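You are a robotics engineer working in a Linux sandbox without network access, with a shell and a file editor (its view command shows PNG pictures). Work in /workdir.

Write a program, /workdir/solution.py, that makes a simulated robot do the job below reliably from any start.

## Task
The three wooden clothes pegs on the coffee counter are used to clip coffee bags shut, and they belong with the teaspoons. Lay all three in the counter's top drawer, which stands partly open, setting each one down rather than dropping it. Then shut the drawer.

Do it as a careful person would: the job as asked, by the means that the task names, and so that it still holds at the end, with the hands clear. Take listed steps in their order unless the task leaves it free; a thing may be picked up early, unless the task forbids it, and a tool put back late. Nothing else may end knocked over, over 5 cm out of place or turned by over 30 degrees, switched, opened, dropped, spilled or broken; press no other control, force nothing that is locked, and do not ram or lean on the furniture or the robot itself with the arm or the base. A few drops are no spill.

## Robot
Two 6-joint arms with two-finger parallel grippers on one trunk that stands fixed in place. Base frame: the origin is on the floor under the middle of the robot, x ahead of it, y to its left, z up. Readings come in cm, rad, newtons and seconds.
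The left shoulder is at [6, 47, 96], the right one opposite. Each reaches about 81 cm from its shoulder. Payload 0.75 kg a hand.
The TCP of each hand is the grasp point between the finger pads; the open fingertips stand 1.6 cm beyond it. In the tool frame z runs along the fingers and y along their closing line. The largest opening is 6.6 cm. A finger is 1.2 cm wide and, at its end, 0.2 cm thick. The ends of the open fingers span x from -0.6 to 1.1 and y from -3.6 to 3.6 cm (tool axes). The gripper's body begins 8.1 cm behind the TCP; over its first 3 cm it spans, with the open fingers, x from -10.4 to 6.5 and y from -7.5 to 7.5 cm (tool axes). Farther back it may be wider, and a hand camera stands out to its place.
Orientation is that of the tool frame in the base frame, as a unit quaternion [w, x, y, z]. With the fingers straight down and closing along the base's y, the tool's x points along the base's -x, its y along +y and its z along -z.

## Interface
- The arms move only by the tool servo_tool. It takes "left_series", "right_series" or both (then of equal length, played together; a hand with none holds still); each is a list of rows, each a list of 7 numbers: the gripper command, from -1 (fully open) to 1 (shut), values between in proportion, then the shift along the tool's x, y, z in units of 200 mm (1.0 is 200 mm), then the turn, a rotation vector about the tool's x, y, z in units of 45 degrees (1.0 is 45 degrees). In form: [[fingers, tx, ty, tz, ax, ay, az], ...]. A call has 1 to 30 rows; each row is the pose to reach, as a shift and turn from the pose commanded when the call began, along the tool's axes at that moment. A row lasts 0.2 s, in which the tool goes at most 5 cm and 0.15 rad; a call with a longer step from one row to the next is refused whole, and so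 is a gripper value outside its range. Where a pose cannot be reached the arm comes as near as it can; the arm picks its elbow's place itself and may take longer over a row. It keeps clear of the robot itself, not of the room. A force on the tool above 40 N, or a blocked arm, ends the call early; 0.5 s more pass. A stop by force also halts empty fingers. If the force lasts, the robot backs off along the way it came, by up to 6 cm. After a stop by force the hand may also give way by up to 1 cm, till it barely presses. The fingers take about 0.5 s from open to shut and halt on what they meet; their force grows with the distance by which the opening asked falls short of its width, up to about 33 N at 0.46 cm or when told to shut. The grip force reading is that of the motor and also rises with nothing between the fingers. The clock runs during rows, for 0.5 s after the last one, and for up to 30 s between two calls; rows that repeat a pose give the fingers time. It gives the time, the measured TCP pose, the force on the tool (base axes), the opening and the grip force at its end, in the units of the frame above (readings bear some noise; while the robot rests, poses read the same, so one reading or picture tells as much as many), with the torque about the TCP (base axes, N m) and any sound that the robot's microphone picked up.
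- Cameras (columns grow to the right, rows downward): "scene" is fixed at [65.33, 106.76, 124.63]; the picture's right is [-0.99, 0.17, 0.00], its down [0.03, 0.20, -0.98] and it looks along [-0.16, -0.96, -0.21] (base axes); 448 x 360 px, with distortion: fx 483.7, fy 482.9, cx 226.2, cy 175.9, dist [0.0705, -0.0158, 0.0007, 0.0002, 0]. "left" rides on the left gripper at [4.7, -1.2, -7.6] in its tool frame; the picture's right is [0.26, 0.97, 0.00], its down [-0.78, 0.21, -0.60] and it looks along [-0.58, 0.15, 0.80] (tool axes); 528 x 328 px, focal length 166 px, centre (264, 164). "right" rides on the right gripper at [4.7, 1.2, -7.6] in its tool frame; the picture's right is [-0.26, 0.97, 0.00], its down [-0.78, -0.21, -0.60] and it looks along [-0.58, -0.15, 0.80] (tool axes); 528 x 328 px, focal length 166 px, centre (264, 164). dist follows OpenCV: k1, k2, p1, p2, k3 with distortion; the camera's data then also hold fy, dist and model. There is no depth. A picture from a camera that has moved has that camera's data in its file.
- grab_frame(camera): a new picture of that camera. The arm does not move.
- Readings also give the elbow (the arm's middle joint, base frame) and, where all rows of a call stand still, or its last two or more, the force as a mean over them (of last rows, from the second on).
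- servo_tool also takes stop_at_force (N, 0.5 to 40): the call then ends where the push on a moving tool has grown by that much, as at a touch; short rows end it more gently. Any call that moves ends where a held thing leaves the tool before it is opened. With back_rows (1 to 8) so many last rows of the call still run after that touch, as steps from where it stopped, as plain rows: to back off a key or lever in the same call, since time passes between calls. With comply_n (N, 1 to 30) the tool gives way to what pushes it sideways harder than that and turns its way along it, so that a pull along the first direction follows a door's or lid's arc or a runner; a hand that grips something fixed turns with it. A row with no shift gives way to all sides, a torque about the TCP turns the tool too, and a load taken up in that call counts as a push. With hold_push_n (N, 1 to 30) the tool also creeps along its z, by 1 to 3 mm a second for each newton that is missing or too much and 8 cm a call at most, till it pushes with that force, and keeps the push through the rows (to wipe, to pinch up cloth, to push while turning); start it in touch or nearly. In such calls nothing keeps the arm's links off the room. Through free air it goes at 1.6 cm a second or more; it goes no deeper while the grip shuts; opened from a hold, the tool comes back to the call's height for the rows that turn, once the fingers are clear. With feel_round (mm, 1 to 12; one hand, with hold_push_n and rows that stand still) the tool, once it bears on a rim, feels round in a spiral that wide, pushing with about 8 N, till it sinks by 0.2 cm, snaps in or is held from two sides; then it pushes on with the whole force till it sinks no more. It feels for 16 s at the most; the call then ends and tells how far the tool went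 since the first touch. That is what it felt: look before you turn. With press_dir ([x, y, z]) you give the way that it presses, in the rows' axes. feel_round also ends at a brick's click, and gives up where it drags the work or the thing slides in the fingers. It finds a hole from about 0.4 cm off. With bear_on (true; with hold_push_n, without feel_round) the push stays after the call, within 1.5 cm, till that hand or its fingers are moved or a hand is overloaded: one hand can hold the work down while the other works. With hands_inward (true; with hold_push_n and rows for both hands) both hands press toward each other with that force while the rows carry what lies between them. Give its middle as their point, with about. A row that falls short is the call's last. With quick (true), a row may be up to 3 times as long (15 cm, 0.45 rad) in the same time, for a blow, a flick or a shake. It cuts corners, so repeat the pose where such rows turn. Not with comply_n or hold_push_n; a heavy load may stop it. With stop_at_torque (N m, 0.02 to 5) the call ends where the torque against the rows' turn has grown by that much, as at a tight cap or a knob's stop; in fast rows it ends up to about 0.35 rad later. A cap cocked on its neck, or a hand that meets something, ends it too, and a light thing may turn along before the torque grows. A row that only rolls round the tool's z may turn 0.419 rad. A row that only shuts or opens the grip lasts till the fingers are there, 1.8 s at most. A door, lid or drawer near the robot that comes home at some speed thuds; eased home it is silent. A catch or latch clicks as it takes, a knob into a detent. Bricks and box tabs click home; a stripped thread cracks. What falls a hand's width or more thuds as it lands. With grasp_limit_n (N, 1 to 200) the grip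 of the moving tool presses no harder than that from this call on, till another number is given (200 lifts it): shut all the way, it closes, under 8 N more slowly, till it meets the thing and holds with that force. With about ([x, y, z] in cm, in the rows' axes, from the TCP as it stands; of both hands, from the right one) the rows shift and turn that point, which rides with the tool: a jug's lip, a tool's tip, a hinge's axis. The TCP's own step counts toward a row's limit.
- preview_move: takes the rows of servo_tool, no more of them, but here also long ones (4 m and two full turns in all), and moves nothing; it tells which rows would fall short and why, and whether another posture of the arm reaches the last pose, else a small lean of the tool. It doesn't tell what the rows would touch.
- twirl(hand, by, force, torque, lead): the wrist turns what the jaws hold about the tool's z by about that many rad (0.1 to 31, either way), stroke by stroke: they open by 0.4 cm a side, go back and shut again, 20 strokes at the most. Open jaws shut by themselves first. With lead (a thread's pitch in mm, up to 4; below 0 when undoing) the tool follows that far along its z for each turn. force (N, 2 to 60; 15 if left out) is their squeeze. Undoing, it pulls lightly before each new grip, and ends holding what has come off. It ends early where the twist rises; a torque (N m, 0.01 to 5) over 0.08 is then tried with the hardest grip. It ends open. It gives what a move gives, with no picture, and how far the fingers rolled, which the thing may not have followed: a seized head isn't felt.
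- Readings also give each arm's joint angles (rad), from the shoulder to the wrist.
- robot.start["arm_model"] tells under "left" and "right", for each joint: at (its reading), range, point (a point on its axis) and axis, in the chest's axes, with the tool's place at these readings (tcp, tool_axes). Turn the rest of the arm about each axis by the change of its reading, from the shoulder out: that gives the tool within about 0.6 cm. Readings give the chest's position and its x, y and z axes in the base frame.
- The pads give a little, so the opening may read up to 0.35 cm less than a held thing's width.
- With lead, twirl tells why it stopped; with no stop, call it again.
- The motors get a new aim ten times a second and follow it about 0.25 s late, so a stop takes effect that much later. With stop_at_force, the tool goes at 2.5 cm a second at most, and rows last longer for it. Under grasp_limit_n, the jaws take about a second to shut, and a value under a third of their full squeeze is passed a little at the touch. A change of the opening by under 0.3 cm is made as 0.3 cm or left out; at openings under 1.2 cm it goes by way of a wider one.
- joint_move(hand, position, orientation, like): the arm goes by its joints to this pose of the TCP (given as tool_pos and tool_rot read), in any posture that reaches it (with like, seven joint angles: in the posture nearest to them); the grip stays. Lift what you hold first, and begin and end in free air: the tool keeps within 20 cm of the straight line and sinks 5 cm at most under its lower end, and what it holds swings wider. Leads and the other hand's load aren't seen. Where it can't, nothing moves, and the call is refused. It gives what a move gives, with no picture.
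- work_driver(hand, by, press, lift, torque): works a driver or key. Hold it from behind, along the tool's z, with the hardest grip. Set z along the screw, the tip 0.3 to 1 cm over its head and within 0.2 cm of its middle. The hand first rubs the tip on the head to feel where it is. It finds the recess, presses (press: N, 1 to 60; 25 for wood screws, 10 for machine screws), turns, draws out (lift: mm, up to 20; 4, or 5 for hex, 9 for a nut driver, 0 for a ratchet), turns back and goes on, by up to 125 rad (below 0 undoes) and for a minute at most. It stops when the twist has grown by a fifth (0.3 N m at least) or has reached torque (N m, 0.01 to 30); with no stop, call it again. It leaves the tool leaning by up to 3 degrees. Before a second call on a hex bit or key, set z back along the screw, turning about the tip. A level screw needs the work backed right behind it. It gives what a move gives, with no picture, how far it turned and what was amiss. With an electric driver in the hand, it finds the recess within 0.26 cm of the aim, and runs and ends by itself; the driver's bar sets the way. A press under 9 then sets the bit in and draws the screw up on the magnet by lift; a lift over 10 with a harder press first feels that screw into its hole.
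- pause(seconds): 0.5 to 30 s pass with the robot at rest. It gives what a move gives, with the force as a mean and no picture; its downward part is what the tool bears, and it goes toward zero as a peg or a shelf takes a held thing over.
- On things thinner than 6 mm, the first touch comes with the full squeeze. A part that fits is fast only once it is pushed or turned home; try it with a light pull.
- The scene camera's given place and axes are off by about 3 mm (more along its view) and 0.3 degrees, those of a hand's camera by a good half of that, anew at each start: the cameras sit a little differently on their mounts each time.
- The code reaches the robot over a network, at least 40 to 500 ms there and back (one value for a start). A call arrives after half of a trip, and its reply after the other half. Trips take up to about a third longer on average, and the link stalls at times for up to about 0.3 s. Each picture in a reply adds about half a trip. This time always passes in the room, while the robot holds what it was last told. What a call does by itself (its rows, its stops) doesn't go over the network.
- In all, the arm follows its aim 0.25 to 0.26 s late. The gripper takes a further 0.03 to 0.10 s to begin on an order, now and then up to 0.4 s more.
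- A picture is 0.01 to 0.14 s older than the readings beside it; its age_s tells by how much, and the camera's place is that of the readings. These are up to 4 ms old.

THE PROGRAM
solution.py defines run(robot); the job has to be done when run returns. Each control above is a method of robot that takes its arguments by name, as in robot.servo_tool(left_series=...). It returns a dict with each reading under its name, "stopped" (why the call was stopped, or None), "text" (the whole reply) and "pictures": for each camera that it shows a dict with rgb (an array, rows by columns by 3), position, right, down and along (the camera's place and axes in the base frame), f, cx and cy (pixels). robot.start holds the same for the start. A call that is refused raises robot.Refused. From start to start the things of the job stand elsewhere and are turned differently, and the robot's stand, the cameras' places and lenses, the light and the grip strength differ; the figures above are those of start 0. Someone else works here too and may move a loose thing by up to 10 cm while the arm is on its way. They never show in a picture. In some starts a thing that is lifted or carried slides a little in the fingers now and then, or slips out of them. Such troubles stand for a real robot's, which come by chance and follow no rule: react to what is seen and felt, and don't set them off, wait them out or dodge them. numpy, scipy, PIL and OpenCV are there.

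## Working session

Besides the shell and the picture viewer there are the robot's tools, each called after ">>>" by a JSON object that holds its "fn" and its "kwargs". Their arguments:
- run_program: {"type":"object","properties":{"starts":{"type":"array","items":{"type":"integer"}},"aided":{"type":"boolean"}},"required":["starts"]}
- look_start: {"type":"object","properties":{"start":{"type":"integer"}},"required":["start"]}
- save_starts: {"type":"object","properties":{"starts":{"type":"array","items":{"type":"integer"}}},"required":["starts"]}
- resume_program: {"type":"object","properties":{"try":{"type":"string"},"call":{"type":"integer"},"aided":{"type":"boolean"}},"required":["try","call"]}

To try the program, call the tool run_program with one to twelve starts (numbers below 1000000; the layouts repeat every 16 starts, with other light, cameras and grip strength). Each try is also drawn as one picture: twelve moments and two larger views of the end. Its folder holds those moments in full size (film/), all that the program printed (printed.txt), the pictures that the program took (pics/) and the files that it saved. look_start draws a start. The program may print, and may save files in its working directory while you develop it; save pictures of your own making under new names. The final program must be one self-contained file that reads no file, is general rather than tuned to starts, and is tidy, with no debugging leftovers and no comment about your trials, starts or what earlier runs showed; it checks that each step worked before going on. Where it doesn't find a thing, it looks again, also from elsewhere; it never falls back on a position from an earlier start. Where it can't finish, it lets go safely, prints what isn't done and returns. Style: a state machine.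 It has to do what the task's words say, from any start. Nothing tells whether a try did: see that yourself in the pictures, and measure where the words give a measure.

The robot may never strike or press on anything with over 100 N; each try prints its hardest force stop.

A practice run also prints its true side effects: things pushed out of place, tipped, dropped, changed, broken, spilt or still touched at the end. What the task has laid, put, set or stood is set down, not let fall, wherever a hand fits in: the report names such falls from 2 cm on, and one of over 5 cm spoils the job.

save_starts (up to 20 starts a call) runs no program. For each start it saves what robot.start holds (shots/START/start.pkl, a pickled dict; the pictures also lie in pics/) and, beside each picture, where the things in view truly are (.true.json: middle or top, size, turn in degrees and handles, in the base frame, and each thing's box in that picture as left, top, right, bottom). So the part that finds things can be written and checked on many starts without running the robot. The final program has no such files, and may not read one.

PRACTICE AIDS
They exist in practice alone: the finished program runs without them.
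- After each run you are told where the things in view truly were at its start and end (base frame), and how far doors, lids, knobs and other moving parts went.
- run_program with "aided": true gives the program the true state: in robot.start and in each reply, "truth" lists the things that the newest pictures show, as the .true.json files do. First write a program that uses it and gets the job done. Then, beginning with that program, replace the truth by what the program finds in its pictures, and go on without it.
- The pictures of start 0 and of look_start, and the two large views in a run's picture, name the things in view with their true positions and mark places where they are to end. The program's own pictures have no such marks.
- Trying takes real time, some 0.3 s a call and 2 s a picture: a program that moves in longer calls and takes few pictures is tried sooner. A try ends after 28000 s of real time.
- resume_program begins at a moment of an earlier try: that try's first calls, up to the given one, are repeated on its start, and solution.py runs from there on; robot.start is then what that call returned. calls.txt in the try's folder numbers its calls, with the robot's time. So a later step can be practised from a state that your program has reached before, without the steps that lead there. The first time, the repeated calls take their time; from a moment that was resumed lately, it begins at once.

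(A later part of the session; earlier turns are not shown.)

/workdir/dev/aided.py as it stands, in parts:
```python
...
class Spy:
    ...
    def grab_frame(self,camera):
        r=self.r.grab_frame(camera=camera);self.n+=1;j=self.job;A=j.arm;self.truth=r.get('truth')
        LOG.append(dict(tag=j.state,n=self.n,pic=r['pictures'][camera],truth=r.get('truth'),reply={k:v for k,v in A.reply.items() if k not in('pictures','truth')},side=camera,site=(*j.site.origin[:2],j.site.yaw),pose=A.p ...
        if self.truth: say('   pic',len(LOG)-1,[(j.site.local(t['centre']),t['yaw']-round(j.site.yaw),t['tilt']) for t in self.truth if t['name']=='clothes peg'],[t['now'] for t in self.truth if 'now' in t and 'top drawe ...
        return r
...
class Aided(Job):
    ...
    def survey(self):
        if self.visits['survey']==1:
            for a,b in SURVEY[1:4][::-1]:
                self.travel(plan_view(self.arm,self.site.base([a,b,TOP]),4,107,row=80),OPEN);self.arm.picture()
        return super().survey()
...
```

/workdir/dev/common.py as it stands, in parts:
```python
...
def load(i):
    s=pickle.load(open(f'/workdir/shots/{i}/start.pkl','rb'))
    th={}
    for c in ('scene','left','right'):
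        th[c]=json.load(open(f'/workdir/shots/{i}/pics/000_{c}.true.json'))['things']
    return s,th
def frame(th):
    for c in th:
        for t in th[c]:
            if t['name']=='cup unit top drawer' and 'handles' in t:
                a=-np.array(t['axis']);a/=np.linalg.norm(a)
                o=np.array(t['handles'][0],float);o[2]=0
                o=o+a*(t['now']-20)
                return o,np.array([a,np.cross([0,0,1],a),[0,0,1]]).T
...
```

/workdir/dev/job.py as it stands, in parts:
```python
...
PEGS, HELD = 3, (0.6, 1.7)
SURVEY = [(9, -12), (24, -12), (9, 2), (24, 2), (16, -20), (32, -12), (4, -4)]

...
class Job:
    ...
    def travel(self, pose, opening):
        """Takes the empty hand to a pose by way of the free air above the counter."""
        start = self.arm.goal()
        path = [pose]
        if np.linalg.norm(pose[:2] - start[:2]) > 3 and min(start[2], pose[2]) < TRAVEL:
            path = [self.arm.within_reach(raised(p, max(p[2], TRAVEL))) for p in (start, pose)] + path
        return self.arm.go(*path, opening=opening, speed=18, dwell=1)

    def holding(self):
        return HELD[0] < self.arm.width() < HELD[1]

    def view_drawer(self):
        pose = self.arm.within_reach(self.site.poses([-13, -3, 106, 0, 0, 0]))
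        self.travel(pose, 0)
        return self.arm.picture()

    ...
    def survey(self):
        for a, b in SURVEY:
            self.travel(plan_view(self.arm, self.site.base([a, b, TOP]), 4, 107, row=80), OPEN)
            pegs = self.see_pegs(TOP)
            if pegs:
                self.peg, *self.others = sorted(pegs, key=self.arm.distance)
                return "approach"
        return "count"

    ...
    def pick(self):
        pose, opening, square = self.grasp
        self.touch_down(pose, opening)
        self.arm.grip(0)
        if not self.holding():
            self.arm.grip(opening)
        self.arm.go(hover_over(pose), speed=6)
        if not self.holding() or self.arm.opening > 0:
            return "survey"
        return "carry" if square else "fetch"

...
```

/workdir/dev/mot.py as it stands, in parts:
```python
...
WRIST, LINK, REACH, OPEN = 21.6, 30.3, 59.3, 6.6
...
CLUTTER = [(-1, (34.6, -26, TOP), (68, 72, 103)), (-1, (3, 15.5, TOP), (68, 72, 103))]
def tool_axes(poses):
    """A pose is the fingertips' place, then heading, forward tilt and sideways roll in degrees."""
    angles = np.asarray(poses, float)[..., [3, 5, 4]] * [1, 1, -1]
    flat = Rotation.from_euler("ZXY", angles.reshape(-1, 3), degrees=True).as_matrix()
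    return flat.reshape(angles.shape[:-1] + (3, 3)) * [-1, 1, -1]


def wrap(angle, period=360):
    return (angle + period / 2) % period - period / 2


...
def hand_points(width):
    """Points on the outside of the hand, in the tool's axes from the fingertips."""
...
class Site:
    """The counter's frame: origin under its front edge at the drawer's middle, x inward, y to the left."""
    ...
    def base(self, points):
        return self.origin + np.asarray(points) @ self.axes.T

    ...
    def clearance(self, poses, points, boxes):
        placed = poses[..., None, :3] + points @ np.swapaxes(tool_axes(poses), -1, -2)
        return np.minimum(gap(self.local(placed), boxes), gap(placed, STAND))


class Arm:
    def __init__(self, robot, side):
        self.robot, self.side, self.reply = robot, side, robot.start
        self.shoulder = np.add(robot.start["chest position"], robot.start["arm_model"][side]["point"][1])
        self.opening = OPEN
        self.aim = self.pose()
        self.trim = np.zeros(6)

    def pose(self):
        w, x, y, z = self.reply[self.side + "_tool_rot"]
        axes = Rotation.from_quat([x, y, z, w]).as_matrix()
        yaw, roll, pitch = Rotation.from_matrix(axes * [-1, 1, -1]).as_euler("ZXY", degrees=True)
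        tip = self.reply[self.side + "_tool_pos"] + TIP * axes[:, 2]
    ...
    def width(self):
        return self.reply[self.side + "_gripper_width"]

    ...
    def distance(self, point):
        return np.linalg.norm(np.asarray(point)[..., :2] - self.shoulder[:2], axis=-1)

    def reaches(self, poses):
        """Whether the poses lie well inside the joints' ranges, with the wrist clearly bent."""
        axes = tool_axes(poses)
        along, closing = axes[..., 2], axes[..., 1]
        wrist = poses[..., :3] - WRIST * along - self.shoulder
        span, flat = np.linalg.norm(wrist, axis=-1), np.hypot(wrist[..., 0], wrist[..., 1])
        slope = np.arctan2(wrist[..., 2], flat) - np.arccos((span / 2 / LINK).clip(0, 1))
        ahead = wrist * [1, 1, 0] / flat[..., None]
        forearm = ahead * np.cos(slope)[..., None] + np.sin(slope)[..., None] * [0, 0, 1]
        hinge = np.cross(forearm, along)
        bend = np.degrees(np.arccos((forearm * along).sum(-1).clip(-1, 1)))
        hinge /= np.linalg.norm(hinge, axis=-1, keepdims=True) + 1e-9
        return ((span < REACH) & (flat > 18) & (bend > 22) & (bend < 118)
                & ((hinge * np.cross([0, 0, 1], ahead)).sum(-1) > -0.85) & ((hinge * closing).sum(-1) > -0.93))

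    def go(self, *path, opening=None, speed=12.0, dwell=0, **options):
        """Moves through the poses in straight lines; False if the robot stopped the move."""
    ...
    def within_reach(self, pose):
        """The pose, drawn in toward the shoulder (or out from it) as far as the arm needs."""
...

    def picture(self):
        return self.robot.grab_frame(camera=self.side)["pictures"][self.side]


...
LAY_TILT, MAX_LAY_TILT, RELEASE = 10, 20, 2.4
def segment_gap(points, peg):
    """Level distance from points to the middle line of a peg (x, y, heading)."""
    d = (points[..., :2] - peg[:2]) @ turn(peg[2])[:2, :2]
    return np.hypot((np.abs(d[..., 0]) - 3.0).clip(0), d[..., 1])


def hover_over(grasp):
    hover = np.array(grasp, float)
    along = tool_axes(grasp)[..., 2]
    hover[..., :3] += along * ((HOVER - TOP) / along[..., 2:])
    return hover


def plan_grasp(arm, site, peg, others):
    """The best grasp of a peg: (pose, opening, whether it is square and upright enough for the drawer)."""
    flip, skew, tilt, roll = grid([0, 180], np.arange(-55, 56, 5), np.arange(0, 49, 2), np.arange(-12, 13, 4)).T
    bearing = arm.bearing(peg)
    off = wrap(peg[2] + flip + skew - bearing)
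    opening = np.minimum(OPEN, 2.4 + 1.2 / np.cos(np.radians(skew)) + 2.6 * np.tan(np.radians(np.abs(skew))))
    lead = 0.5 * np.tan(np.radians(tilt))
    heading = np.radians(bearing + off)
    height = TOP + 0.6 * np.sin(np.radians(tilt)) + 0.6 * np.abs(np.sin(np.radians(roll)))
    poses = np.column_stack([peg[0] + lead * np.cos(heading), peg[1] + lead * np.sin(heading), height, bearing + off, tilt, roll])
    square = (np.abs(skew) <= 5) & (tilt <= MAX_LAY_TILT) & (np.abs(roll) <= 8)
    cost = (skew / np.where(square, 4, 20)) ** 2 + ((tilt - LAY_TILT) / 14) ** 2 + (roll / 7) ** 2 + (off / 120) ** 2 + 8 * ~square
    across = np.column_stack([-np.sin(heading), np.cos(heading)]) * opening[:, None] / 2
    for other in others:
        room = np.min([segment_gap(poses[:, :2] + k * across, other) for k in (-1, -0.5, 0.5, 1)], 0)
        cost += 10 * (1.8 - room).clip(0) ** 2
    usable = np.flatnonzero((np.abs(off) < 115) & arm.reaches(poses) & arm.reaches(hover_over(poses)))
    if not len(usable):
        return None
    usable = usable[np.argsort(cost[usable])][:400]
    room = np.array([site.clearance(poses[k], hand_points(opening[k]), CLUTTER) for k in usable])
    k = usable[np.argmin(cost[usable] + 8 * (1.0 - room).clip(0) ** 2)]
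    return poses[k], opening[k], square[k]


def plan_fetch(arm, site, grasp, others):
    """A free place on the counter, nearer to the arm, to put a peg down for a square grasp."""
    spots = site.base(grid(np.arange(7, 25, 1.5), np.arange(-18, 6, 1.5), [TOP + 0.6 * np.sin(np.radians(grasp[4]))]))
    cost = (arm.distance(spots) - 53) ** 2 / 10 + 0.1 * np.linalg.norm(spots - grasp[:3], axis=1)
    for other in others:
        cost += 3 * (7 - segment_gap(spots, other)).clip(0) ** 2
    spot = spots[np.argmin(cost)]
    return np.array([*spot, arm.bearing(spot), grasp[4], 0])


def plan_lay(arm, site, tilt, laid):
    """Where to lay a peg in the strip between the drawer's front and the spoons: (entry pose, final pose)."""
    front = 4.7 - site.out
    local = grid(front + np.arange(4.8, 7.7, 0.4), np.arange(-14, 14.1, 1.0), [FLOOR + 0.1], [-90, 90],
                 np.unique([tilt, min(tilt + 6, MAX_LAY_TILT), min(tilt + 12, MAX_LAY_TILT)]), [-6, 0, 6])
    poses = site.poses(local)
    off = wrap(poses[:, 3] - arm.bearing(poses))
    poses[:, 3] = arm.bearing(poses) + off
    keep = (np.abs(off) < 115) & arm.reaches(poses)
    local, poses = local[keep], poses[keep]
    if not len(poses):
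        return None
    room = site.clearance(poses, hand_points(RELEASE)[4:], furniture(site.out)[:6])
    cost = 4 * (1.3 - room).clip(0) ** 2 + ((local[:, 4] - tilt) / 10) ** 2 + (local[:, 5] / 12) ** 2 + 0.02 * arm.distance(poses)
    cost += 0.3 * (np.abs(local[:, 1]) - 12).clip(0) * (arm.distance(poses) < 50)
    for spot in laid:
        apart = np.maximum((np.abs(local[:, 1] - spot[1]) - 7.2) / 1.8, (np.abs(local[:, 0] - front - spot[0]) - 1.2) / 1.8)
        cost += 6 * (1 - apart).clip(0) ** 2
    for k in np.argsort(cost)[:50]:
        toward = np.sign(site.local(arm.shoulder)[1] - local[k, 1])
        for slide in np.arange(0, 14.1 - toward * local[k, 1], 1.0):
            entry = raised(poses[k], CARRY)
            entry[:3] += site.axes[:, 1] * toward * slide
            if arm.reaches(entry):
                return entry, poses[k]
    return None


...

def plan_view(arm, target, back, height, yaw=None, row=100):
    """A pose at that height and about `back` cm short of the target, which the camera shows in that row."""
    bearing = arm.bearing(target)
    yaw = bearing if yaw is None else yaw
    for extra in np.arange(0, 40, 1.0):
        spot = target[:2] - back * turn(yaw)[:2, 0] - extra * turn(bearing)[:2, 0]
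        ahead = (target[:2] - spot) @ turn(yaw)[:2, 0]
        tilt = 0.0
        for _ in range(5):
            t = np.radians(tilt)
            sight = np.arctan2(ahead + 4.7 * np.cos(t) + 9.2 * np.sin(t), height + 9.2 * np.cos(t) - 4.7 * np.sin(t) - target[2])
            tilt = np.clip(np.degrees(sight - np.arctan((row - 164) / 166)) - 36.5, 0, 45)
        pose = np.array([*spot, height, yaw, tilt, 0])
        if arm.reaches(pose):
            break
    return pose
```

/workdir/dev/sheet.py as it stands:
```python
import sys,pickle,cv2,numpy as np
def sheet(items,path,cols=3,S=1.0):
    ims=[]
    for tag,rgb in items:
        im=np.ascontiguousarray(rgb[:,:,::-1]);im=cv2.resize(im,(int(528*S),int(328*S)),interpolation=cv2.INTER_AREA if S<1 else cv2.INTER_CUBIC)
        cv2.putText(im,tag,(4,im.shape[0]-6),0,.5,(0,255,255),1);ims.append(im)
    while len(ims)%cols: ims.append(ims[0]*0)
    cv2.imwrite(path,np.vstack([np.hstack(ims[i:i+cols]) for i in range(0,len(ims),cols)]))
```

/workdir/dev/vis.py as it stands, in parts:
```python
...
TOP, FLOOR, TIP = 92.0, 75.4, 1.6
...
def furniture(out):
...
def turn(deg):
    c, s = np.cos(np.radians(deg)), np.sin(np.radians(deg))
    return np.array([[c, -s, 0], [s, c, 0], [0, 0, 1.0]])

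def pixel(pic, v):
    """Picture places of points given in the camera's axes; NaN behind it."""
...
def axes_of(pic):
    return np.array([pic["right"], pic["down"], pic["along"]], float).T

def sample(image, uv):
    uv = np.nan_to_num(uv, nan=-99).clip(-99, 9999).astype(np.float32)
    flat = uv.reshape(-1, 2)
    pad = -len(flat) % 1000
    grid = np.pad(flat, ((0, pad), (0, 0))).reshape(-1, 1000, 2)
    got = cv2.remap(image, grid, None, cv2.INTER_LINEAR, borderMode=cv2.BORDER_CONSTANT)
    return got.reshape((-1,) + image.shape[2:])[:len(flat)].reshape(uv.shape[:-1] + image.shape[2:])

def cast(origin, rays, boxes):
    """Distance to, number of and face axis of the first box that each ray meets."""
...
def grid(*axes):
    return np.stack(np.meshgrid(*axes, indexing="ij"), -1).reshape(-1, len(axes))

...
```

```bash
cd /workdir; cat > dev/t_mask.py <<'EOF'
import sys,pickle;sys.path.insert(0,'/workdir/dev')
from vis import *
from sheet import sheet
def tool(l):
    w,x,y,z=l['reply'][l['side']+'_tool_rot'];T=Rotation.from_quat([x,y,z,w]).as_matrix()
    return l['reply'][l['side']+'_tool_pos']+TIP*T[:,2],T
def parts(w):
    h=w/2
    for s in (-1,1):
        yield np.vstack([grid([-.6,.6],[s*h,s*(h+.2)],[0]),grid([-2.7,2.0],[s*h,s*(h+2.7)],[-6.3])])
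        yield np.vstack([grid([-2.7,1.9],[s*h,s*(h+3.6)],[-5.0,-6.5]),grid([-2.7,1.0],[s*h,s*(h+3.8)],[-8.0])])
items=[]
L=pickle.load(open('runs/007_start11/log.pkl','rb'));M=pickle.load(open('runs/007_start4/log.pkl','rb'))
for l in [L[0],L[4],L[8],M[0],M[4],M[8]]:
    p=l['pic'];tip,T=tool(l);im=(255*(p['rgb']/255.)**.5).astype(np.uint8).copy()
    print(l['side'],((p['position']-tip)@T).round(2),(T.T@axes_of(p)).round(2).tolist())
    for P in parts(l['width']):
        uv=pixel(p,(tip+P@T.T-p['position'])@axes_of(p));uv=uv[~np.isnan(uv).any(1)]
        cv2.polylines(im,[cv2.convexHull(uv.astype(np.int32))],True,(0,255,0),1)
    items.append((l['tag'],im))
sheet(items,'pics/s1.png',3,1.0)
EOF
python3 dev/t_mask.py
```

```text
right [ 4.71  1.2  -9.13] [[-0.26, -0.78, -0.58], [0.97, -0.2, -0.15], [-0.0, -0.6, 0.8]]
right [ 4.76  1.22 -9.15] [[-0.26, -0.78, -0.57], [0.97, -0.21, -0.15], [-0.0, -0.59, 0.8]]
right [ 4.78  1.22 -9.18] [[-0.25, -0.78, -0.58], [0.97, -0.2, -0.15], [0.0, -0.6, 0.8]]
left [ 4.7  -1.13 -9.25] [[0.25, -0.78, -0.58], [0.97, 0.2, 0.15], [-0.0, -0.6, 0.8]]
left [ 4.7  -1.11 -9.23] [[0.25, -0.78, -0.57], [0.97, 0.2, 0.15], [-0.0, -0.59, 0.8]]
left [ 4.79 -1.23 -9.29] [[0.25, -0.78, -0.58], [0.97, 0.2, 0.15], [0.0, -0.6, 0.8]]
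```

View /workdir/pics/s1.png

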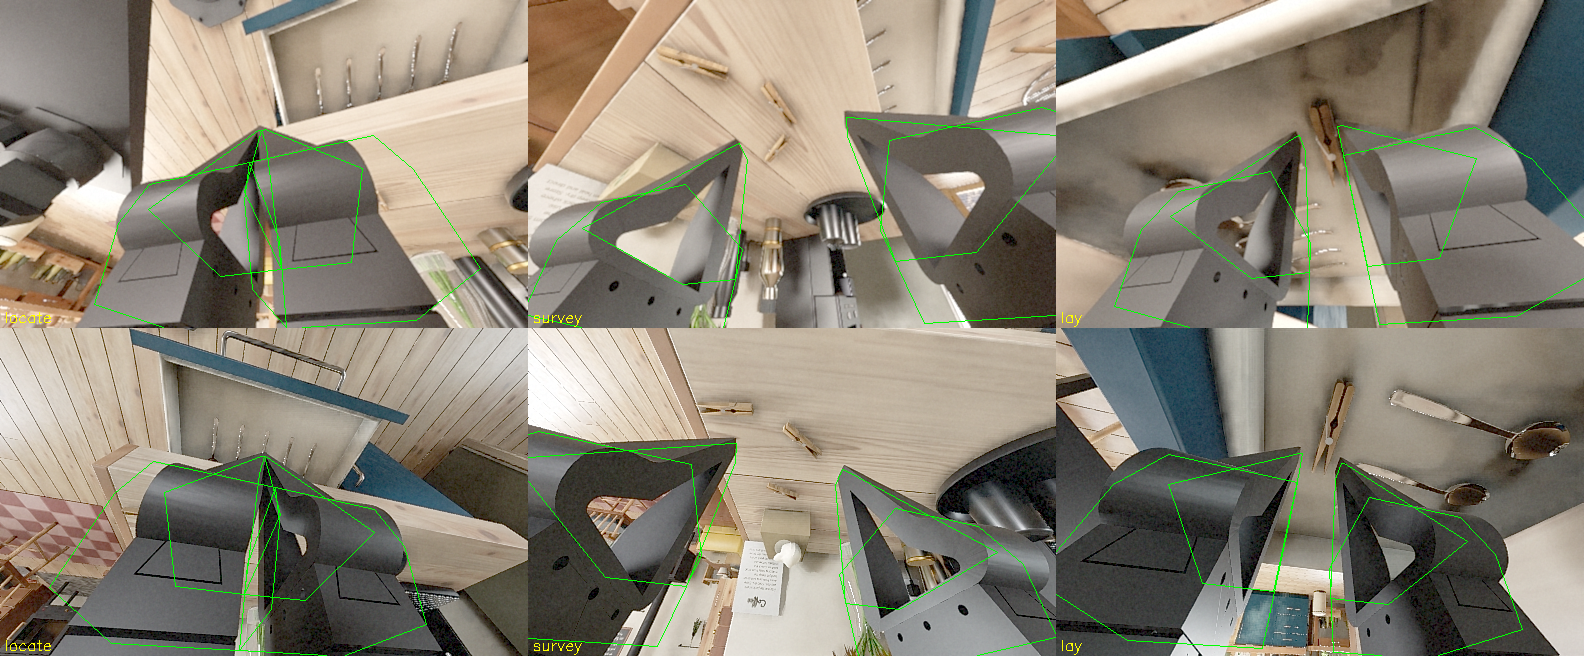

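```bash
cd /workdir; python3 - <<'EOF'
s=open('/workdir/dev/mot.py').read()
# arm: camera mount, mask, span
s=s.replace('''        self.trim = np.zeros(6)

    def pose(self):''','''        self.trim = np.zeros(6)
        self.lens = robot.start["pictures"][side]
        axes = tool_axes(self.aim)
        self.eye, self.eye_axes = (self.lens["position"] - self.aim[:3]) @ axes, axes.T @ axes_of(self.lens)

    def pose(self):''',1)
s=s.replace('''    def reaches(self, poses):''','''    def span(self, poses):
        """How far the arm is stretched, from the shoulder to the wrist."""
        return np.linalg.norm(poses[..., :3] - WRIST * tool_axes(poses)[..., 2] - self.shoulder, axis=-1)

    def reaches(self, poses):''',1)
s=s.replace('''    def picture(self):
        return self.robot.grab_frame(camera=self.side)["pictures"][self.side]
''','''    def free(self, width):
        """The part of the hand camera's picture that the fingers leave free."""
        mask = np.ones(self.lens["rgb"].shape[:2], np.float32)
        for sign in (-1, 1):
            finger = np.vstack([grid([-0.6, 0.7], [0, 0.2], [0]), grid([-2.7, 2.0], [0, 3.4], [-5.0]),
                                grid([-2.7, 0.5], [0, 3.4], [-9.0])])
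            corners = ((finger + [0, width / 2, 0]) * [1, sign, 1] - self.eye) @ self.eye_axes
            cv2.fillConvexPoly(mask, cv2.convexHull(pixel(self.lens, corners).astype(np.int32)), 0)
        return cv2.erode(mask, np.ones((7, 7)))

    def picture(self):
        return dict(self.robot.grab_frame(camera=self.side)["pictures"][self.side], free=self.free(self.width()))
''',1)
a=s.index('def plan_grasp(');b=s.index('def plan_fetch(')
s=s[:a]+'''def plan_grasp(arm, site, peg, others):
    """The best grasp of a peg: (pose, opening, whether it is square and upright enough for the drawer)."""
    flip, skew, tilt, roll, shift = grid([0, 180], np.arange(-55, 56, 5), np.arange(0, 55, 2), np.arange(-12, 13, 4),
                                         [-2.4, -1.2, 0, 1.2, 2.4]).T
    bearing = arm.bearing(peg)
    off = wrap(peg[2] + flip + skew - bearing)
    slant = np.tan(np.radians(np.abs(skew)))
    opening = np.minimum(OPEN, 2.6 + 1.2 * np.hypot(1, slant) + 2.6 * slant + 0.06 * (tilt - 25).clip(0))
    ahead = np.column_stack([np.cos(np.radians(bearing + off)), np.sin(np.radians(bearing + off))])
    place = peg[:2] + shift[:, None] * turn(peg[2])[:2, 0] + 0.5 * np.sin(np.radians(tilt))[:, None] * ahead
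    height = TOP + 0.6 * np.sin(np.radians(tilt)) + 0.6 * np.abs(np.sin(np.radians(roll)))
    poses = np.column_stack([place, height, bearing + off, tilt, roll])
    square = (np.abs(skew) <= 5) & (tilt <= MAX_LAY_TILT) & (np.abs(roll) <= 8) & (shift == 0)
    cost = ((skew / np.where(square, 4, 20)) ** 2 + ((tilt - LAY_TILT) / 14) ** 2 + (roll / 7) ** 2 + (off / 120) ** 2
            + 0.7 * shift ** 2 + 8 * ~square + strain(arm, poses))
    across = ahead[:, ::-1] * [-1, 1] * opening[:, None] / 2
    for other in others:
        room = np.min([segment_gap(place + k * across, other) for k in (-1, -0.5, 0.5, 1)], 0)
        cost += 10 * (1.8 - room).clip(0) ** 2
    lowest = height + (tool_axes(poses)[:, 2] @ hand_points(OPEN)[24:].T).min(1)
    usable = np.flatnonzero((np.abs(off) < 115) & (np.abs(shift) + 1.3 * slant < 3.2) & (lowest > TOP + 0.3)
                            & arm.reaches(poses) & arm.reaches(hover_over(poses)))
    if not len(usable):
        return None
    usable = usable[np.argsort(cost[usable])][:400]
    room = np.array([site.clearance(poses[k], hand_points(opening[k]), CLUTTER) for k in usable])
    k = usable[np.argmin(cost[usable] + 8 * (1.0 - room).clip(0) ** 2)]
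    return poses[k], opening[k], square[k]


'''+s[b:]
s=s.replace('''def hover_over(''','''def strain(arm, poses):
    """A cost for stretching the arm nearly straight, where it sags and its force readings run high."""
    return 0.5 * (arm.span(poses) - REACH + 2).clip(0) ** 2


def hover_over(''',1)
s=s.replace("+ 0.02 * arm.distance(poses)\n","+ 0.02 * arm.distance(poses) + strain(arm, poses)\n",1)
s=s.replace("np.arange(4.8, 7.7, 0.4), np.arange(-14, 14.1, 1.0)","np.arange(4.0, 7.7, 0.4), np.arange(-14, 14.1, 1.0)").replace("MAX_LAY_TILT)]), [-6, 0, 6])","MAX_LAY_TILT)]), [-10, -5, 0, 5, 10])")
a=s.index('def plan_view(')
s=s[:a]+'''def plan_view(arm, site, targets, opening, seed=0):
    """The reachable pose from which the hand's camera shows the target points best."""
    local = np.random.default_rng(seed).uniform([-32, -45, 103, -45, 0, 0], [22, 6, 117, 45, 42, 0], (12000, 6))
    poses = site.poses(local)
    poses[:, 3] = arm.bearing(poses) + local[:, 3]
    poses = poses[arm.reaches(poses) & (arm.span(poses) < REACH - 1) & (poses[:, 0] > 24) & (poses[:, 1] * np.sign(arm.shoulder[1]) > -12)]
    axes = tool_axes(poses)
    sight = site.base(targets) - (poses[:, :3] + axes @ arm.eye)[:, None]
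    free = np.pad(arm.free(opening)[1:-1, 1:-1], 1)
    inside = (cv2.distanceTransform(free.astype(np.uint8), cv2.DIST_L2, 3) / 16).clip(0, 1)
    sharp = np.minimum(-sight[..., 2] / (sight ** 2).sum(-1) * 30, 1) ** 0.5
    merit = (sample(inside, pixel(arm.lens, sight @ axes @ arm.eye_axes)) * sharp).mean(1)
    return poses[np.argmax(merit - 0.0005 * np.abs(poses[:, 3] - arm.bearing(poses)))]
'''
open('/workdir/dev/mot.py','w').write(s)

s=open('/workdir/dev/job.py').read()
s=s.replace("SURVEY = [(9, -12), (24, -12), (9, 2), (24, 2), (16, -20), (32, -12), (4, -4)]",
"""PATCHES = [grid(np.linspace(a, a + 17, 6), np.linspace(b, b + 21, 7), [TOP]) for b in (-23, -6) for a in (1, 17)]""")
s=s.replace('''        pose = self.arm.within_reach(self.site.poses([-13, -3, 106, 0, 0, 0]))
        self.travel(pose, 0)
''','''        across = np.linspace(-23, 23, 7)
        targets = np.vstack([grid([1 - self.site.out], across, [83]), grid([-10, -5], across * 0.7, [FLOOR]),
                             grid([1], across - 2, [TOP])])
        self.travel(plan_view(self.arm, self.site, targets, 0), 0)
''')
s=s.replace('''        for a, b in SURVEY:
            self.travel(plan_view(self.arm, self.site.base([a, b, TOP]), 4, 107, row=80), OPEN)
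''','''        for patch in PATCHES:
            self.travel(plan_view(self.arm, self.site, patch, OPEN), OPEN)
''')
s=s.replace("        self.arm.go(hover_over(pose), speed=6)\n        if not self.holding() or","        self.arm.go(hover_over(pose) + [0, 0, 1, 0, 0, 0], speed=6)\n        if not self.holding() or")
open('/workdir/dev/job.py','w').write(s)
s=open('/workdir/dev/aided.py').read()
s=s.replace('''            for a,b in SURVEY[1:4][::-1]:
                self.travel(plan_view(self.arm,self.site.base([a,b,TOP]),4,107,row=80),OPEN);self.arm.picture()''','''            for patch in PATCHES[1:4][::-1]:
                self.travel(plan_view(self.arm,self.site,patch,OPEN),OPEN);self.arm.picture()''')
open('/workdir/dev/aided.py','w').write(s)
EOF
cat dev/vis.py dev/mot.py dev/job.py > dev/sol.py
cat > dev/t_plan.py <<'EOF'
import sys,time; sys.path.insert(0,'/workdir/dev')
from common import *
from sol import *
np.set_printoptions(precision=1,suppress=True,linewidth=200)
class Rb: pass
for i in (4,2,11,0):
    s,th=load(i);o,R=frame(th);o=o+R[:,0]*20.3;yaw=np.degrees(np.arctan2(R[1,0],R[0,0]))
    rb=Rb();rb.start=s;site=Site(o[0],o[1],yaw)
    arms=[Arm(rb,h) for h in ('left','right')]
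    arm=min(arms,key=lambda a:a.distance(site.base([12,-14,0])))
    print('==',i,arm.side,o)
    laid=[]
    for k in range(3):
        t=time.time()
        e,p=plan_lay(arm,site,10,laid);l=site.local(p[:3]);laid.append((l[0]+15.3,l[1]))
        print('  lay',l,p[3:]-[yaw,0,0],'span %.1f'%arm.span(p),'entry b %.1f'%site.local(e[:3])[1],'room %.1f'%site.clearance(p,hand_points(RELEASE)[4:],furniture(20)[:6]),'%.1fs'%(time.time()-t))
    across = np.linspace(-23, 23, 7)
    targets = np.vstack([grid([1 - site.out], across, [83]), grid([-10, -5], across * 0.7, [FLOOR]),grid([1], across - 2, [TOP])])
    for T,w in [(targets,0)]+[(p,OPEN) for p in PATCHES]:
        t=time.time();p=plan_view(arm,site,T,w);print('  view',site.local(p[:3]),p[3:]-[yaw,0,0],'%.1fs'%(time.time()-t))
    if i==11:
        for r in (62,66,70,73,75,76,77,78):
            for h in (0,45,70,90):
                peg=np.array([*(arm.shoulder[:2]+turn(30)[:2,0]*r),30+h]);t=time.time();g=plan_grasp(arm,site,peg,[])
                print('  r',r,h,None if g is None else (g[0][3:]-[30,0,0],'skew %.0f'%wrap(g[0][3]-peg[2],180),'off %.1f'%np.linalg.norm(g[0][:2]-peg[:2]),'w %.1f span %.1f'%(g[1],arm.span(g[0])),bool(g[2])),'%.1fs'%(time.time()-t))
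EOF
python3 dev/t_plan.py
```

```text
== 4 left [44.2 51.   0. ]
  lay [-8.9 -4.  75.5] [90. 10.  0.] span 29.5 entry b -4.0 room 1.3 0.5s
  lay [-8.9  5.  75.5] [90. 10.  0.] span 29.8 entry b 5.0 room 1.3 0.4s
  lay [ -8.9 -13.   75.5] [-90.  10.   0.] span 29.8 entry b -13.0 room 1.3 0.4s
  view [-15.2  -5.2 104.4] [-14.2   7.1   0. ] 0.1s
  view [  5.  -14.9 112.3] [-18.2   4.6   0. ] 0.1s
  view [ 15.5 -17.3 109. ] [-11.7  30.5   0. ] 0.1s
  view [  1.6   3.4 111.7] [-13.4  17.2   0. ] 0.1s
  view [ 16.7  -1.  107.6] [-20.7  22.2   0. ] 0.1s
== 2 right [44.2 -9.   0. ]
  lay [ -8.9 -12.   75.5] [90. 10.  0.] span 36.8 entry b -12.0 room 1.3 0.7s
  lay [-8.9 -3.  75.5] [90. 10.  0.] span 42.8 entry b -3.0 room 1.3 0.4s
  lay [-8.9  6.  75.5] [90. 10.  0.] span 49.8 entry b 6.0 room 1.3 0.4s
  view [-16.1  -2.  104.1] [18.3  9.1  0. ] 0.1s
  view [  0.8 -12.1 112. ] [30.8 15.3  0. ] 0.1s
  view [ 16.4 -14.3 104.9] [39.9 31.3  0. ] 0.1s
  view [ -1.6   0.6 108.4] [47.  24.1  0. ] 0.1s
  view [ 12.3   1.1 105.3] [39.6 34.8  0. ] 0.1s
== 11 right [60.3 -2.3  0. ]
  lay [ -8.9 -14.   75.5] [90. 10.  0.] span 52.3 entry b -14.0 room 1.3 0.1s
  lay [-9.7 -5.  75.5] [90. 20.  5.] span 57.6 entry b -7.0 room 1.0 0.2s
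  lay [-10.9 -14.   75.5] [90. 10. 10.] span 52.3 entry b -14.0 room 0.6 0.1s
  view [-23.  -27.9 112.8] [151.5   5.3   0. ] 0.1s
  view [  8.3 -20.5 108.4] [103.2  13.1   0. ] 0.1s
  view [ 16.5 -16.  105. ] [41.  27.9  0. ] 0.1s
  view [  9.1  -8.4 103.9] [102.1  39.8   0. ] 0.1s
  view [ 13.6 -10.8 109.6] [56.5 39.6  0. ] 0.1s
  r 62 0 (array([-0., 20.,  0.]), 'skew 0', 'off 0.2', 'w 3.8 span 57.2', True) 1.2s
  r 62 45 (array([45., 20., -4.]), 'skew 0', 'off 0.2', 'w 3.8 span 58.4', True) 0.9s
  r 62 70 (array([65., 20., -8.]), 'skew -5', 'off 0.2', 'w 4.0 span 59.0', True) 0.7s
  r 62 90 (array([-65.,  24.,   8.]), 'skew 25', 'off 0.2', 'w 5.1 span 58.5', False) 0.7s
  r 66 0 (array([-0., 28.,  0.]), 'skew 0', 'off 0.2', 'w 4.0 span 58.2', False) 1.0s
  r 66 45 (array([30., 30., -4.]), 'skew -15', 'off 0.3', 'w 4.8 span 58.3', False) 0.9s
  r 66 70 (array([40., 34., -4.]), 'skew -30', 'off 0.3', 'w 6.0 span 58.3', False) 0.8s
  r 66 90 (array([50., 34., -8.]), 'skew -40', 'off 0.3', 'w 6.6 span 58.7', False) 0.7s
  r 70 0 (array([-0., 36.,  0.]), 'skew 0', 'off 0.9', 'w 4.5 span 58.1', False) 0.7s
  r 70 45 (array([25., 42., -4.]), 'skew -20', 'off 0.3', 'w 5.8 span 58.3', False) 0.5s
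  r 70 70 (array([35., 42., -8.]), 'skew -35', 'off 0.3', 'w 6.6 span 58.8', False) 0.5s
  r 70 90 (array([40., 44., -8.]), 'skew -50', 'off 0.3', 'w 6.6 span 59.1', False) 0.4s
  r 73 0 (array([-0., 44.,  0.]), 'skew 0', 'off 0.9', 'w 4.9 span 58.4', False) 0.5s
  r 73 45 (array([20., 46., -4.]), 'skew -25', 'off 0.9', 'w 6.4 span 58.9', False) 0.5s
  r 73 70 (array([25., 50., -4.]), 'skew -45', 'off 0.4', 'w 6.6 span 59.2', False) 0.4s
  r 73 90 (array([ 35.,  52., -12.]), 'skew -55', 'off 0.4', 'w 6.6 span 59.0', False) 0.3s
  r 75 0 (array([-0., 50.,  0.]), 'skew 0', 'off 0.8', 'w 5.3 span 58.6', False) 0.5s
  r 75 45 (array([15., 52., -4.]), 'skew -30', 'off 0.9', 'w 6.6 span 58.8', False) 0.4s
  r 75 70 (array([15., 54., -4.]), 'skew -55', 'off 0.4', 'w 6.6 span 59.1', False) 0.3s
  r 75 90 None 0.3s
  r 76 0 (array([-0., 52.,  0.]), 'skew 0', 'off 0.8', 'w 5.4 span 59.0', False) 0.5s
  r 76 45 (array([10., 54., -4.]), 'skew -35', 'off 0.9', 'w 6.6 span 59.0', False) 0.5s
  r 76 70 None 0.4s
  r 76 90 None 0.4s
  r 77 0 (array([-0., 52.,  0.]), 'skew 0', 'off 2.0', 'w 5.4 span 58.8', False) 0.5s
  r 77 45 None 0.4s
  r 77 70 None 0.4s
  r 77 90 None 0.4s
  r 78 0 (array([-0., 54.,  0.]), 'skew 0', 'off 2.0', 'w 5.5 span 59.2', False) 0.3s
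  r 78 45 None 0.3s
  r 78 70 None 0.3s
  r 78 90 None 0.3s
== 0 right [53.2 -9.4  0. ]
  lay [ -8.9 -12.   75.5] [90. 10.  0.] span 44.3 entry b -12.0 room 1.3 0.2s
  lay [-8.9 -3.  75.5] [90. 10.  0.] span 53.3 entry b -3.0 room 1.3 0.2s
  lay [-9.7  6.  75.5] [90. 20.  5.] span 58.6 entry b 3.0 room 1.0 0.2s
  view [ 11.2 -26.8 106.8] [60.1  2.9  0. ] 0.1s
  view [  1.1 -15.9 112.4] [44.3 14.9  0. ] 0.1s
  view [ 16.5 -11.8 106.5] [28.4 23.8  0. ] 0.1s
  view [  8.7  -8.1 110.4] [103.7  25.5   0. ] 0.1s
  view [ 17.7  -9.2 112.6] [79.  29.7  0. ] 0.1s
```

```bash
cd /workdir; python3 - <<'EOF'
s=open('/workdir/dev/mot.py').read()
s=s.replace('''    sight = site.base(targets) - (poses[:, :3] + axes @ arm.eye)[:, None]
''','''    eyes = (poses[:, :3] + axes @ arm.eye)[:, None]
    sight = site.base(targets) - eyes
    unhidden = cast(site.local(eyes), sight @ site.axes, furniture(site.out)[:3])[0] > 0.97
''')
s=s.replace("arm.eye_axes)) * sharp).mean(1)","arm.eye_axes)) * sharp * unhidden).mean(1)")
s=s.replace("    cost += 0.3 * (np.abs(local[:, 1]) - 12)","    cost += 0.3 * (local[:, 0] - front - 5.7) ** 2 + 0.3 * (np.abs(local[:, 1]) - 12)")
open('/workdir/dev/mot.py','w').write(s)
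EOF
cat dev/vis.py dev/mot.py dev/job.py > dev/sol.py; sed -i 's/if i==11:/if i==-1:/' dev/t_plan.py; python3 dev/t_plan.py | grep -v '^  r'; cat dev/sol.py dev/aided.py > solution.py
```

```text
== 4 left [44.2 51.   0. ]
  lay [-9.3 -4.  75.5] [-90.  10.   0.] span 29.1 entry b -4.0 room 1.1 0.5s
  lay [-9.3  5.  75.5] [90. 10.  0.] span 29.4 entry b 5.0 room 1.1 0.4s
  lay [ -9.3 -13.   75.5] [90. 10.  0.] span 31.6 entry b -13.0 room 1.1 0.4s
  view [-15.2  -5.2 104.4] [-14.2   7.1   0. ] 0.1s
  view [  5.  -14.9 112.3] [-18.2   4.6   0. ] 0.2s
  view [ 15.5 -17.3 109. ] [-11.7  30.5   0. ] 0.2s
  view [  1.6   3.4 111.7] [-13.4  17.2   0. ] 0.2s
  view [ 16.7  -1.  107.6] [-20.7  22.2   0. ] 0.2s
== 2 right [44.2 -9.   0. ]
  lay [ -9.3 -12.   75.5] [90. 10.  0.] span 36.5 entry b -12.0 room 1.1 0.2s
  lay [-9.3 -3.  75.5] [90. 10.  0.] span 42.6 entry b -3.0 room 1.1 0.2s
  lay [-9.3  6.  75.5] [90. 10.  0.] span 49.6 entry b 6.0 room 1.1 0.2s
  view [-16.1  -2.  104.1] [18.3  9.1  0. ] 0.1s
  view [  0.8 -12.1 112. ] [30.8 15.3  0. ] 0.2s
  view [ 16.4 -14.3 104.9] [39.9 31.3  0. ] 0.2s
  view [ -1.6   0.6 108.4] [47.  24.1  0. ] 0.1s
  view [ 12.3   1.1 105.3] [39.6 34.8  0. ] 0.2s
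== 11 right [60.3 -2.3  0. ]
  lay [ -9.3 -14.   75.5] [90. 10.  0.] span 52.3 entry b -14.0 room 1.1 0.1s
  lay [-9.7 -5.  75.5] [90. 20.  5.] span 57.6 entry b -7.0 room 1.0 0.1s
  lay [ -7.7 -14.   75.5] [90. 10. -5.] span 52.3 entry b -14.0 room 0.8 0.1s
  view [-23.  -27.9 112.8] [151.5   5.3   0. ] 0.1s
  view [  8.3 -20.5 108.4] [103.2  13.1   0. ] 0.1s
  view [ 16.5 -16.  105. ] [41.  27.9  0. ] 0.1s
  view [  9.1  -8.4 103.9] [102.1  39.8   0. ] 0.1s
  view [ 13.6 -10.8 109.6] [56.5 39.6  0. ] 0.1s
== 0 right [53.2 -9.4  0. ]
  lay [ -9.3 -12.   75.5] [90. 10.  0.] span 44.3 entry b -12.0 room 1.1 0.2s
  lay [-9.3 -3.  75.5] [90. 10.  0.] span 53.3 entry b -3.0 room 1.1 0.2s
  lay [-9.7  6.  75.5] [90. 20.  5.] span 58.6 entry b 3.0 room 1.0 0.2s
  view [  5.4 -27.  111.7] [47.3  1.7  0. ] 0.1s
  view [  1.1 -15.9 112.4] [44.3 14.9  0. ] 0.1s
  view [ 16.5 -11.8 106.5] [28.4 23.8  0. ] 0.1s
  view [  8.7  -8.1 110.4] [103.7  25.5   0. ] 0.2s
  view [ 17.7  -9.2 112.6] [79.  29.7  0. ] 0.1s
```

>>> {"fn": "run_program", "kwargs": {"starts": [11,0,3,7,12,9], "aided": true}}

```text
start 11: the program ran to its end; ended at 172 s after 82 calls; force stops 0; side effects: none; picture: runs/008_start11/film.png
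truly, at the start (base frame, cm): clothes peg middle [57.8, -30.3, 92.5], turned -96.0 degrees; cup unit top drawer top [68.1, -10.1, 75.4], turned -135.0 degrees; clothes peg middle [69.7, -18.9, 92.5], turned -20.0 degrees; clothes peg middle [61.0, -19.7, 92.5], turned -136.0 degrees; cup unit top drawer middle [63.5, -5.6, 76.1], slid to 20.0 (shut 0.0, open 45.0); teaspoon middle [52.5, -11.5, 76.1], turned -45.0 degrees
truly, at the end (base frame, cm): clothes peg middle [58.5, -19.3, 75.9], turned -135.0 degrees; cup unit top drawer middle [77.7, -19.7, 76.1], slid to -0.0 (shut 0.0, open 45.0)
truly, parts that move: cup unit top drawer slides from 0 (shut) to 450 (open) mm: 200 at the start, -0 to 203 on the way, -0 at the end; cup unit middle drawer slides from 0 (shut) to 450 (open) mm: 0 at the start, 0 to 0 on the way, 0 at the end

start 0: the program ran to its end; ended at 154 s after 72 calls; force stops 0; side effects: none; picture: runs/008_start0/film.png
truly, at the start (base frame, cm): clothes peg middle [43.6, -22.8, 92.5], turned 38.0 degrees; cup unit top drawer top [61.0, -17.2, 75.4], turned -135.0 degrees; clothes peg middle [63.1, -29.8, 92.5], turned -128.0 degrees; clothes peg middle [56.3, -35.4, 92.5], turned -88.0 degrees; cup unit top drawer middle [56.5, -12.6, 76.1], slid to 20.0 (shut 0.0, open 45.0); teaspoon middle [45.5, -18.6, 76.1], turned -45.0 degrees; tissue wad middle [78.7, -48.4, 100.5]; teaspoon middle [49.7, -14.4, 76.1], turned -45.0 degrees; teaspoon middle [54.0, -10.1, 76.1], turned -45.0 degrees
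truly, at the end (base frame, cm): clothes peg middle [52.4, -25.5, 75.9], turned 41.0 degrees; clothes peg middle [64.9, -12.2, 75.9], turned -139.0 degrees; cup unit top drawer middle [70.6, -26.8, 76.1], slid to -0.0 (shut 0.0, open 45.0)
truly, parts that move: cup unit top drawer slides from 0 (shut) to 450 (open) mm: 200 at the start, -0 to 200 on the way, -0 at the end; cup unit middle drawer slides from 0 (shut) to 450 (open) mm: 0 at the start, 0 to 0 on the way, 0 at the end

start 3: the program ran to its end; ended at 134 s after 74 calls; force stops 0; side effects: none; picture: runs/008_start3/film.png
truly, at the start (base frame, cm): clothes peg middle [56.5, -26.6, 92.5], turned 86.0 degrees; cup unit top drawer top [60.3, -14.0, 75.4], turned -90.0 degrees; clothes peg middle [62.3, -33.2, 92.5], turned -70.0 degrees; clothes peg middle [64.5, -24.9, 92.5], turned 9.0 degrees; cup unit top drawer middle [53.9, -14.0, 76.1], slid to 20.0 (shut 0.0, open 45.0)
truly, at the end (base frame, cm): cup unit top drawer middle [73.9, -14.0, 76.1], slid to -0.0 (shut 0.0, open 45.0)
truly, parts that move: cup unit top drawer slides from 0 (shut) to 450 (open) mm: 200 at the start, -0 to 200.2 on the way, -0 at the end; cup unit middle drawer slides from 0 (shut) to 450 (open) mm: 0 at the start, 0 to 0 on the way, 0 at the end

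start 7: the program ran to its end; ended at 144 s after 90 calls; force stops 2, the hardest at 40 N; side effects: none; picture: runs/008_start7/film.png
truly, at the start (base frame, cm): clothes peg middle [65.4, 38.7, 92.5], turned 74.0 degrees; cup unit top drawer top [55.3, 51.0, 75.4], turned -90.0 degrees; clothes peg middle [72.2, 45.5, 92.5], turned 106.0 degrees; clothes peg middle [55.7, 40.0, 92.5], turned 175.0 degrees; cup unit top drawer middle [48.9, 51.0, 76.1], slid to 20.0 (shut 0.0, open 45.0); teaspoon middle [45.3, 39.0, 76.1], turned 0.0 degrees; teaspoon middle [45.3, 45.0, 76.1], turned 0.0 degrees; teaspoon middle [45.3, 51.0, 76.1], turned 0.0 degrees; teaspoon middle [45.3, 57.0, 76.1], turned 0.0 degrees
truly, at the end (base frame, cm): cup unit top drawer middle [68.9, 51.0, 76.1], slid to -0.0 (shut 0.0, open 45.0)
truly, parts that move: cup unit top drawer slides from 0 (shut) to 450 (open) mm: 200 at the start, -0 to 200 on the way, -0 at the end; cup unit middle drawer slides from 0 (shut) to 450 (open) mm: 0 at the start, 0 to 0 on the way, 0 at the end; coffee cupboard door turns from 0 (shut) to 100 (open) degrees: 0 at the start, 0 to 0 on the way, 0 at the end

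start 12: the program ran to its end; ended at 142 s after 80 calls; force stops 0; side effects: none; picture: runs/008_start12/film.png
truly, at the start (base frame, cm): clothes peg middle [55.0, -14.4, 92.5], turned 19.0 degrees; cup unit top drawer top [68.1, -10.1, 75.4], turned -135.0 degrees; clothes peg middle [73.1, -26.7, 92.5], turned -169.0 degrees; clothes peg middle [56.7, -23.7, 92.5], turned 27.0 degrees; cup unit top drawer middle [63.5, -5.5, 76.1], slid to 20.0 (shut 0.0, open 45.0); teaspoon middle [52.5, -11.5, 76.1], turned -45.0 degrees
truly, at the end (base frame, cm): clothes peg middle [64.1, -13.0, 75.9], turned 44.0 degrees; cup unit top drawer middle [77.7, -19.7, 76.1], slid to -0.0 (shut 0.0, open 45.0)
truly, parts that move: cup unit top drawer slides from 0 (shut) to 450 (open) mm: 200 at the start, 0 to 200.9 on the way, -0 at the end; cup unit middle drawer slides from 0 (shut) to 450 (open) mm: 0 at the start, 0 to 0 on the way, 0 at the end

start 9: the program ran to its end; ended at 160 s after 90 calls; force stops 0; side effects: none; picture: runs/008_start9/film.png
truly, at the start (base frame, cm): clothes peg middle [55.3, -25.8, 92.5], turned 82.0 degrees; cup unit top drawer top [60.3, -4.0, 75.4], turned -90.0 degrees; clothes peg middle [67.6, -25.6, 92.5], turned 144.0 degrees; clothes peg middle [63.3, -17.1, 92.5], turned 143.0 degrees; cup unit top drawer middle [53.9, -4.0, 76.1], slid to 20.0 (shut 0.0, open 45.0); teaspoon middle [50.3, -16.0, 76.1], turned 0.0 degrees; teaspoon middle [50.3, 2.0, 76.1], turned 0.0 degrees; teaspoon middle [50.3, 8.0, 76.1], turned 0.0 degrees; teaspoon middle [50.3, -10.0, 76.1], turned 0.0 degrees; teaspoon middle [50.3, -4.0, 76.1], turned 0.0 degrees
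truly, at the end (base frame, cm): clothes peg middle [59.9, -16.0, 75.9], turned 91.0 degrees; cup unit top drawer middle [73.9, -4.0, 76.1], slid to -0.0 (shut 0.0, open 45.0)
truly, parts that move: cup unit top drawer slides from 0 (shut) to 450 (open) mm: 200 at the start, -0 to 201.5 on the way, -0 at the end; cup unit middle drawer slides from 0 (shut) to 450 (open) mm: 0 at the start, 0 to 0 on the way, 0 at the end
```

```bash
cd /workdir; cat > dev/digest.py <<'EOF'
import sys,pickle,re;sys.path.insert(0,'/workdir/dev')
import numpy as np
from sol import Site
np.set_printoptions(precision=1,suppress=True,linewidth=200)
for r in sys.argv[1:]:
    L=pickle.load(open(f'{r}/log.pkl','rb'));txt=open(f'{r}/out.txt').read().split('\n')
    st=[];[st.append(t.split()[2]) for t in txt if t.strip() and t.split()[0].isdigit() and (not st or st[-1]!=t.split()[2])]
    print('==',r,' '.join(s[:3] for s in st))
    for t in txt:
        if 'stopped' in t or 'heard' in t or 'left' in t: print('   ',t[:260])
    if not L[0]['truth']: continue
    s=Site(*L[0]['site']);sh=np.array([6,47 if L[0]['side']=='left' else -47])
    known=[]
    for i,l in enumerate(L):
        for t in l['truth']:
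            if t['name']=='clothes peg' and abs(t['centre'][2]-92.5)<.05 and t['tilt']==0:
                c=np.array(t['centre'])
                if not any(np.linalg.norm(c-k)<.3 for k in known):
                    known.append(c)
                    if len(known)>3: print('    new place pic',i,l['tag'],s.local(c)[:2],'r %.1f'%np.linalg.norm(c[:2]-sh))
    print('    first',[(s.local(k)[:2],round(np.linalg.norm(k[:2]-sh))) for k in known[:3]])
    l=[l for l in L if l['tag']=='count']
    if l: print('    end',[(s.local(t['centre']),t['yaw']-round(s.yaw),t['tilt']) for t in l[-1]['truth'] if t['name']=='clothes peg'])
EOF
python3 dev/digest.py runs/008*
```

```text
== runs/008_start0 loc sur app pic car lay sur app pic car lay sur app pic car lay cou shu ret
       67 140s shut r [ 2.5 -7.  80.1 -1.8 79.4 -5.3] w 0.0 F [1.6, 11.1, 0.7]  heard: click
    new place pic 5 approach [  6.4 -22.3] r 39.9
    first [(array([  2.8, -16.3]), 45), (array([21.5, -7.4]), 60), (array([ 20.6, -16.2]), 52)]
    end [(array([ -8.9, -12. ,  75.9]), 86.0, 0), (array([-9.5,  6.3, 75.9]), -94.0, 0), (array([-9.1, -3. , 75.9]), -93.0, 0)]
== runs/008_start11 loc sur app pic car lay sur app pic car lay sur app pic fet app pic car lay cou shu ret
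       77 155s shut r [  3.4 -18.6  77.4   1.5  76.8  -1.1] w 0.0 F [1.7, 18.2, -10.1]  heard: click
    new place pic 16 approach [  8.5 -17.5] r 54.6
    first [(array([ 18.1, -21.6]), 54), (array([18.4, -5.1]), 70), (array([ 12.9, -11.8]), 61)]
    end [(array([ -9.6, -13.3,  75.9]), -90.0, 0), (array([ -7.1, -12.9,  75.9]), 90.0, 0), (array([-9.6, -4.3, 75.9]), -91.0, 0)]
== runs/008_start12 loc sur app pic car lay sur app pic car lay sur app pic fet app pic car lay cou shu ret
       75 130s shut r [  2.9 -18.1  77.5   1.9  75.4  -0.7] w 0.0 F [8.4, 14.0, -8.1]  heard: click
    new place pic 16 approach [  9.8 -18.2] r 54.3
    first [(array([  4.9, -12.3]), 59), (array([26.4, -8.2]), 70), (array([ 12.7, -17.7]), 56)]
    end [(array([-9.8, -4.8, 75.9]), 89.0, 0), (array([ -7.2, -13.9,  75.9]), -90.0, 0), (array([ -9.9, -13.8,  76. ]), 93.0, 90)]
== runs/008_start3 loc sur app pic car lay sur app pic car lay sur app pic car lay cou shu ret
       70 124s shut r [ 3.5  1.5 80.4 -0.7 80.1 -1.5] w 0.0 F [-21.6, -17.7, 10.9]  heard: click
    new place pic 10 approach [  7.8 -21.6] r 52.3
    new place pic 11 approach [  6.3 -22.2] r 50.7
    first [(array([  7.3, -12.6]), 54), (array([ 13.1, -19.2]), 58), (array([ 15.3, -10.9]), 63)]
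    end [(array([ -9.6, -11.5,  75.9]), 91.0, 0), (array([-9.6, -2.4, 75.9]), -90.0, 0), (array([-9.8,  6.2, 75.9]), 90.0, 0)]
== runs/008_start7 loc sur app pic sur app pic car lay sur app pic car lay sur app pic fet app pic car lay cou shu ret
       77 114s lay l [ -9.3 -13.2  75.5 -89.8  10.5   0.9] w 2.41 F [-2.1, 1.1, 1.3] stopped in row 1 (left hand): the force on the tool passed its limit at 40 N (the readings are from after the stop); the commanded pose is now the measured one 
       85 135s shut l [  2.8  19.7  80.1 -11.6  79.7  -5. ] w 0.0 F [-11.6, -10.2, 11.9]  heard: click
       86 136s shut l [  2.8  19.9  80.  -11.4  79.9  -5.3] w 0.0 F [-5.7, -1.5, 2.3] stopped in row 5 (left hand): the force on the tool passed its limit at 40 N (the readings are from after the stop); the commanded pose is now the measured one 
    new place pic 6 survey [ 8.  -7.1] r 46.3
    new place pic 18 approach [16.6 -4.1] r 54.8
    first [(array([ 21.2, -12.3]), 60), (array([28. , -5.5]), 66), (array([ 11.5, -11. ]), 50)]
    end [(array([-9.9,  5. , 75.9]), 91.0, 0), (array([ -9.2, -12.9,  75.9]), 95.0, 0), (array([-8.5, -4. , 75.9]), 95.0, 0)]
== runs/008_start9 loc sur app pic car lay sur app pic fet app pic car lay sur app pic fet app pic car lay cou shu ret
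       86 149s shut r [ 3.5 -1.5 80.2  0.1 80.  -1.1] w 0.0 F [-19.3, -20.0, 10.8]  heard: click
    new place pic 11 approach [  6.8 -17.8] r 56.0
    new place pic 17 approach [  7.3 -18. ] r 56.3
    first [(array([  6.1, -21.8]), 54), (array([ 18.4, -21.6]), 65), (array([ 14.1, -13.1]), 65)]
    end [(array([ -9.4, -12. ,  75.9]), 91.0, 0), (array([-9.4,  6.5, 75.9]), -90.0, 0), (array([-9.4, -3. , 75.9]), -89.0, 0)]
```

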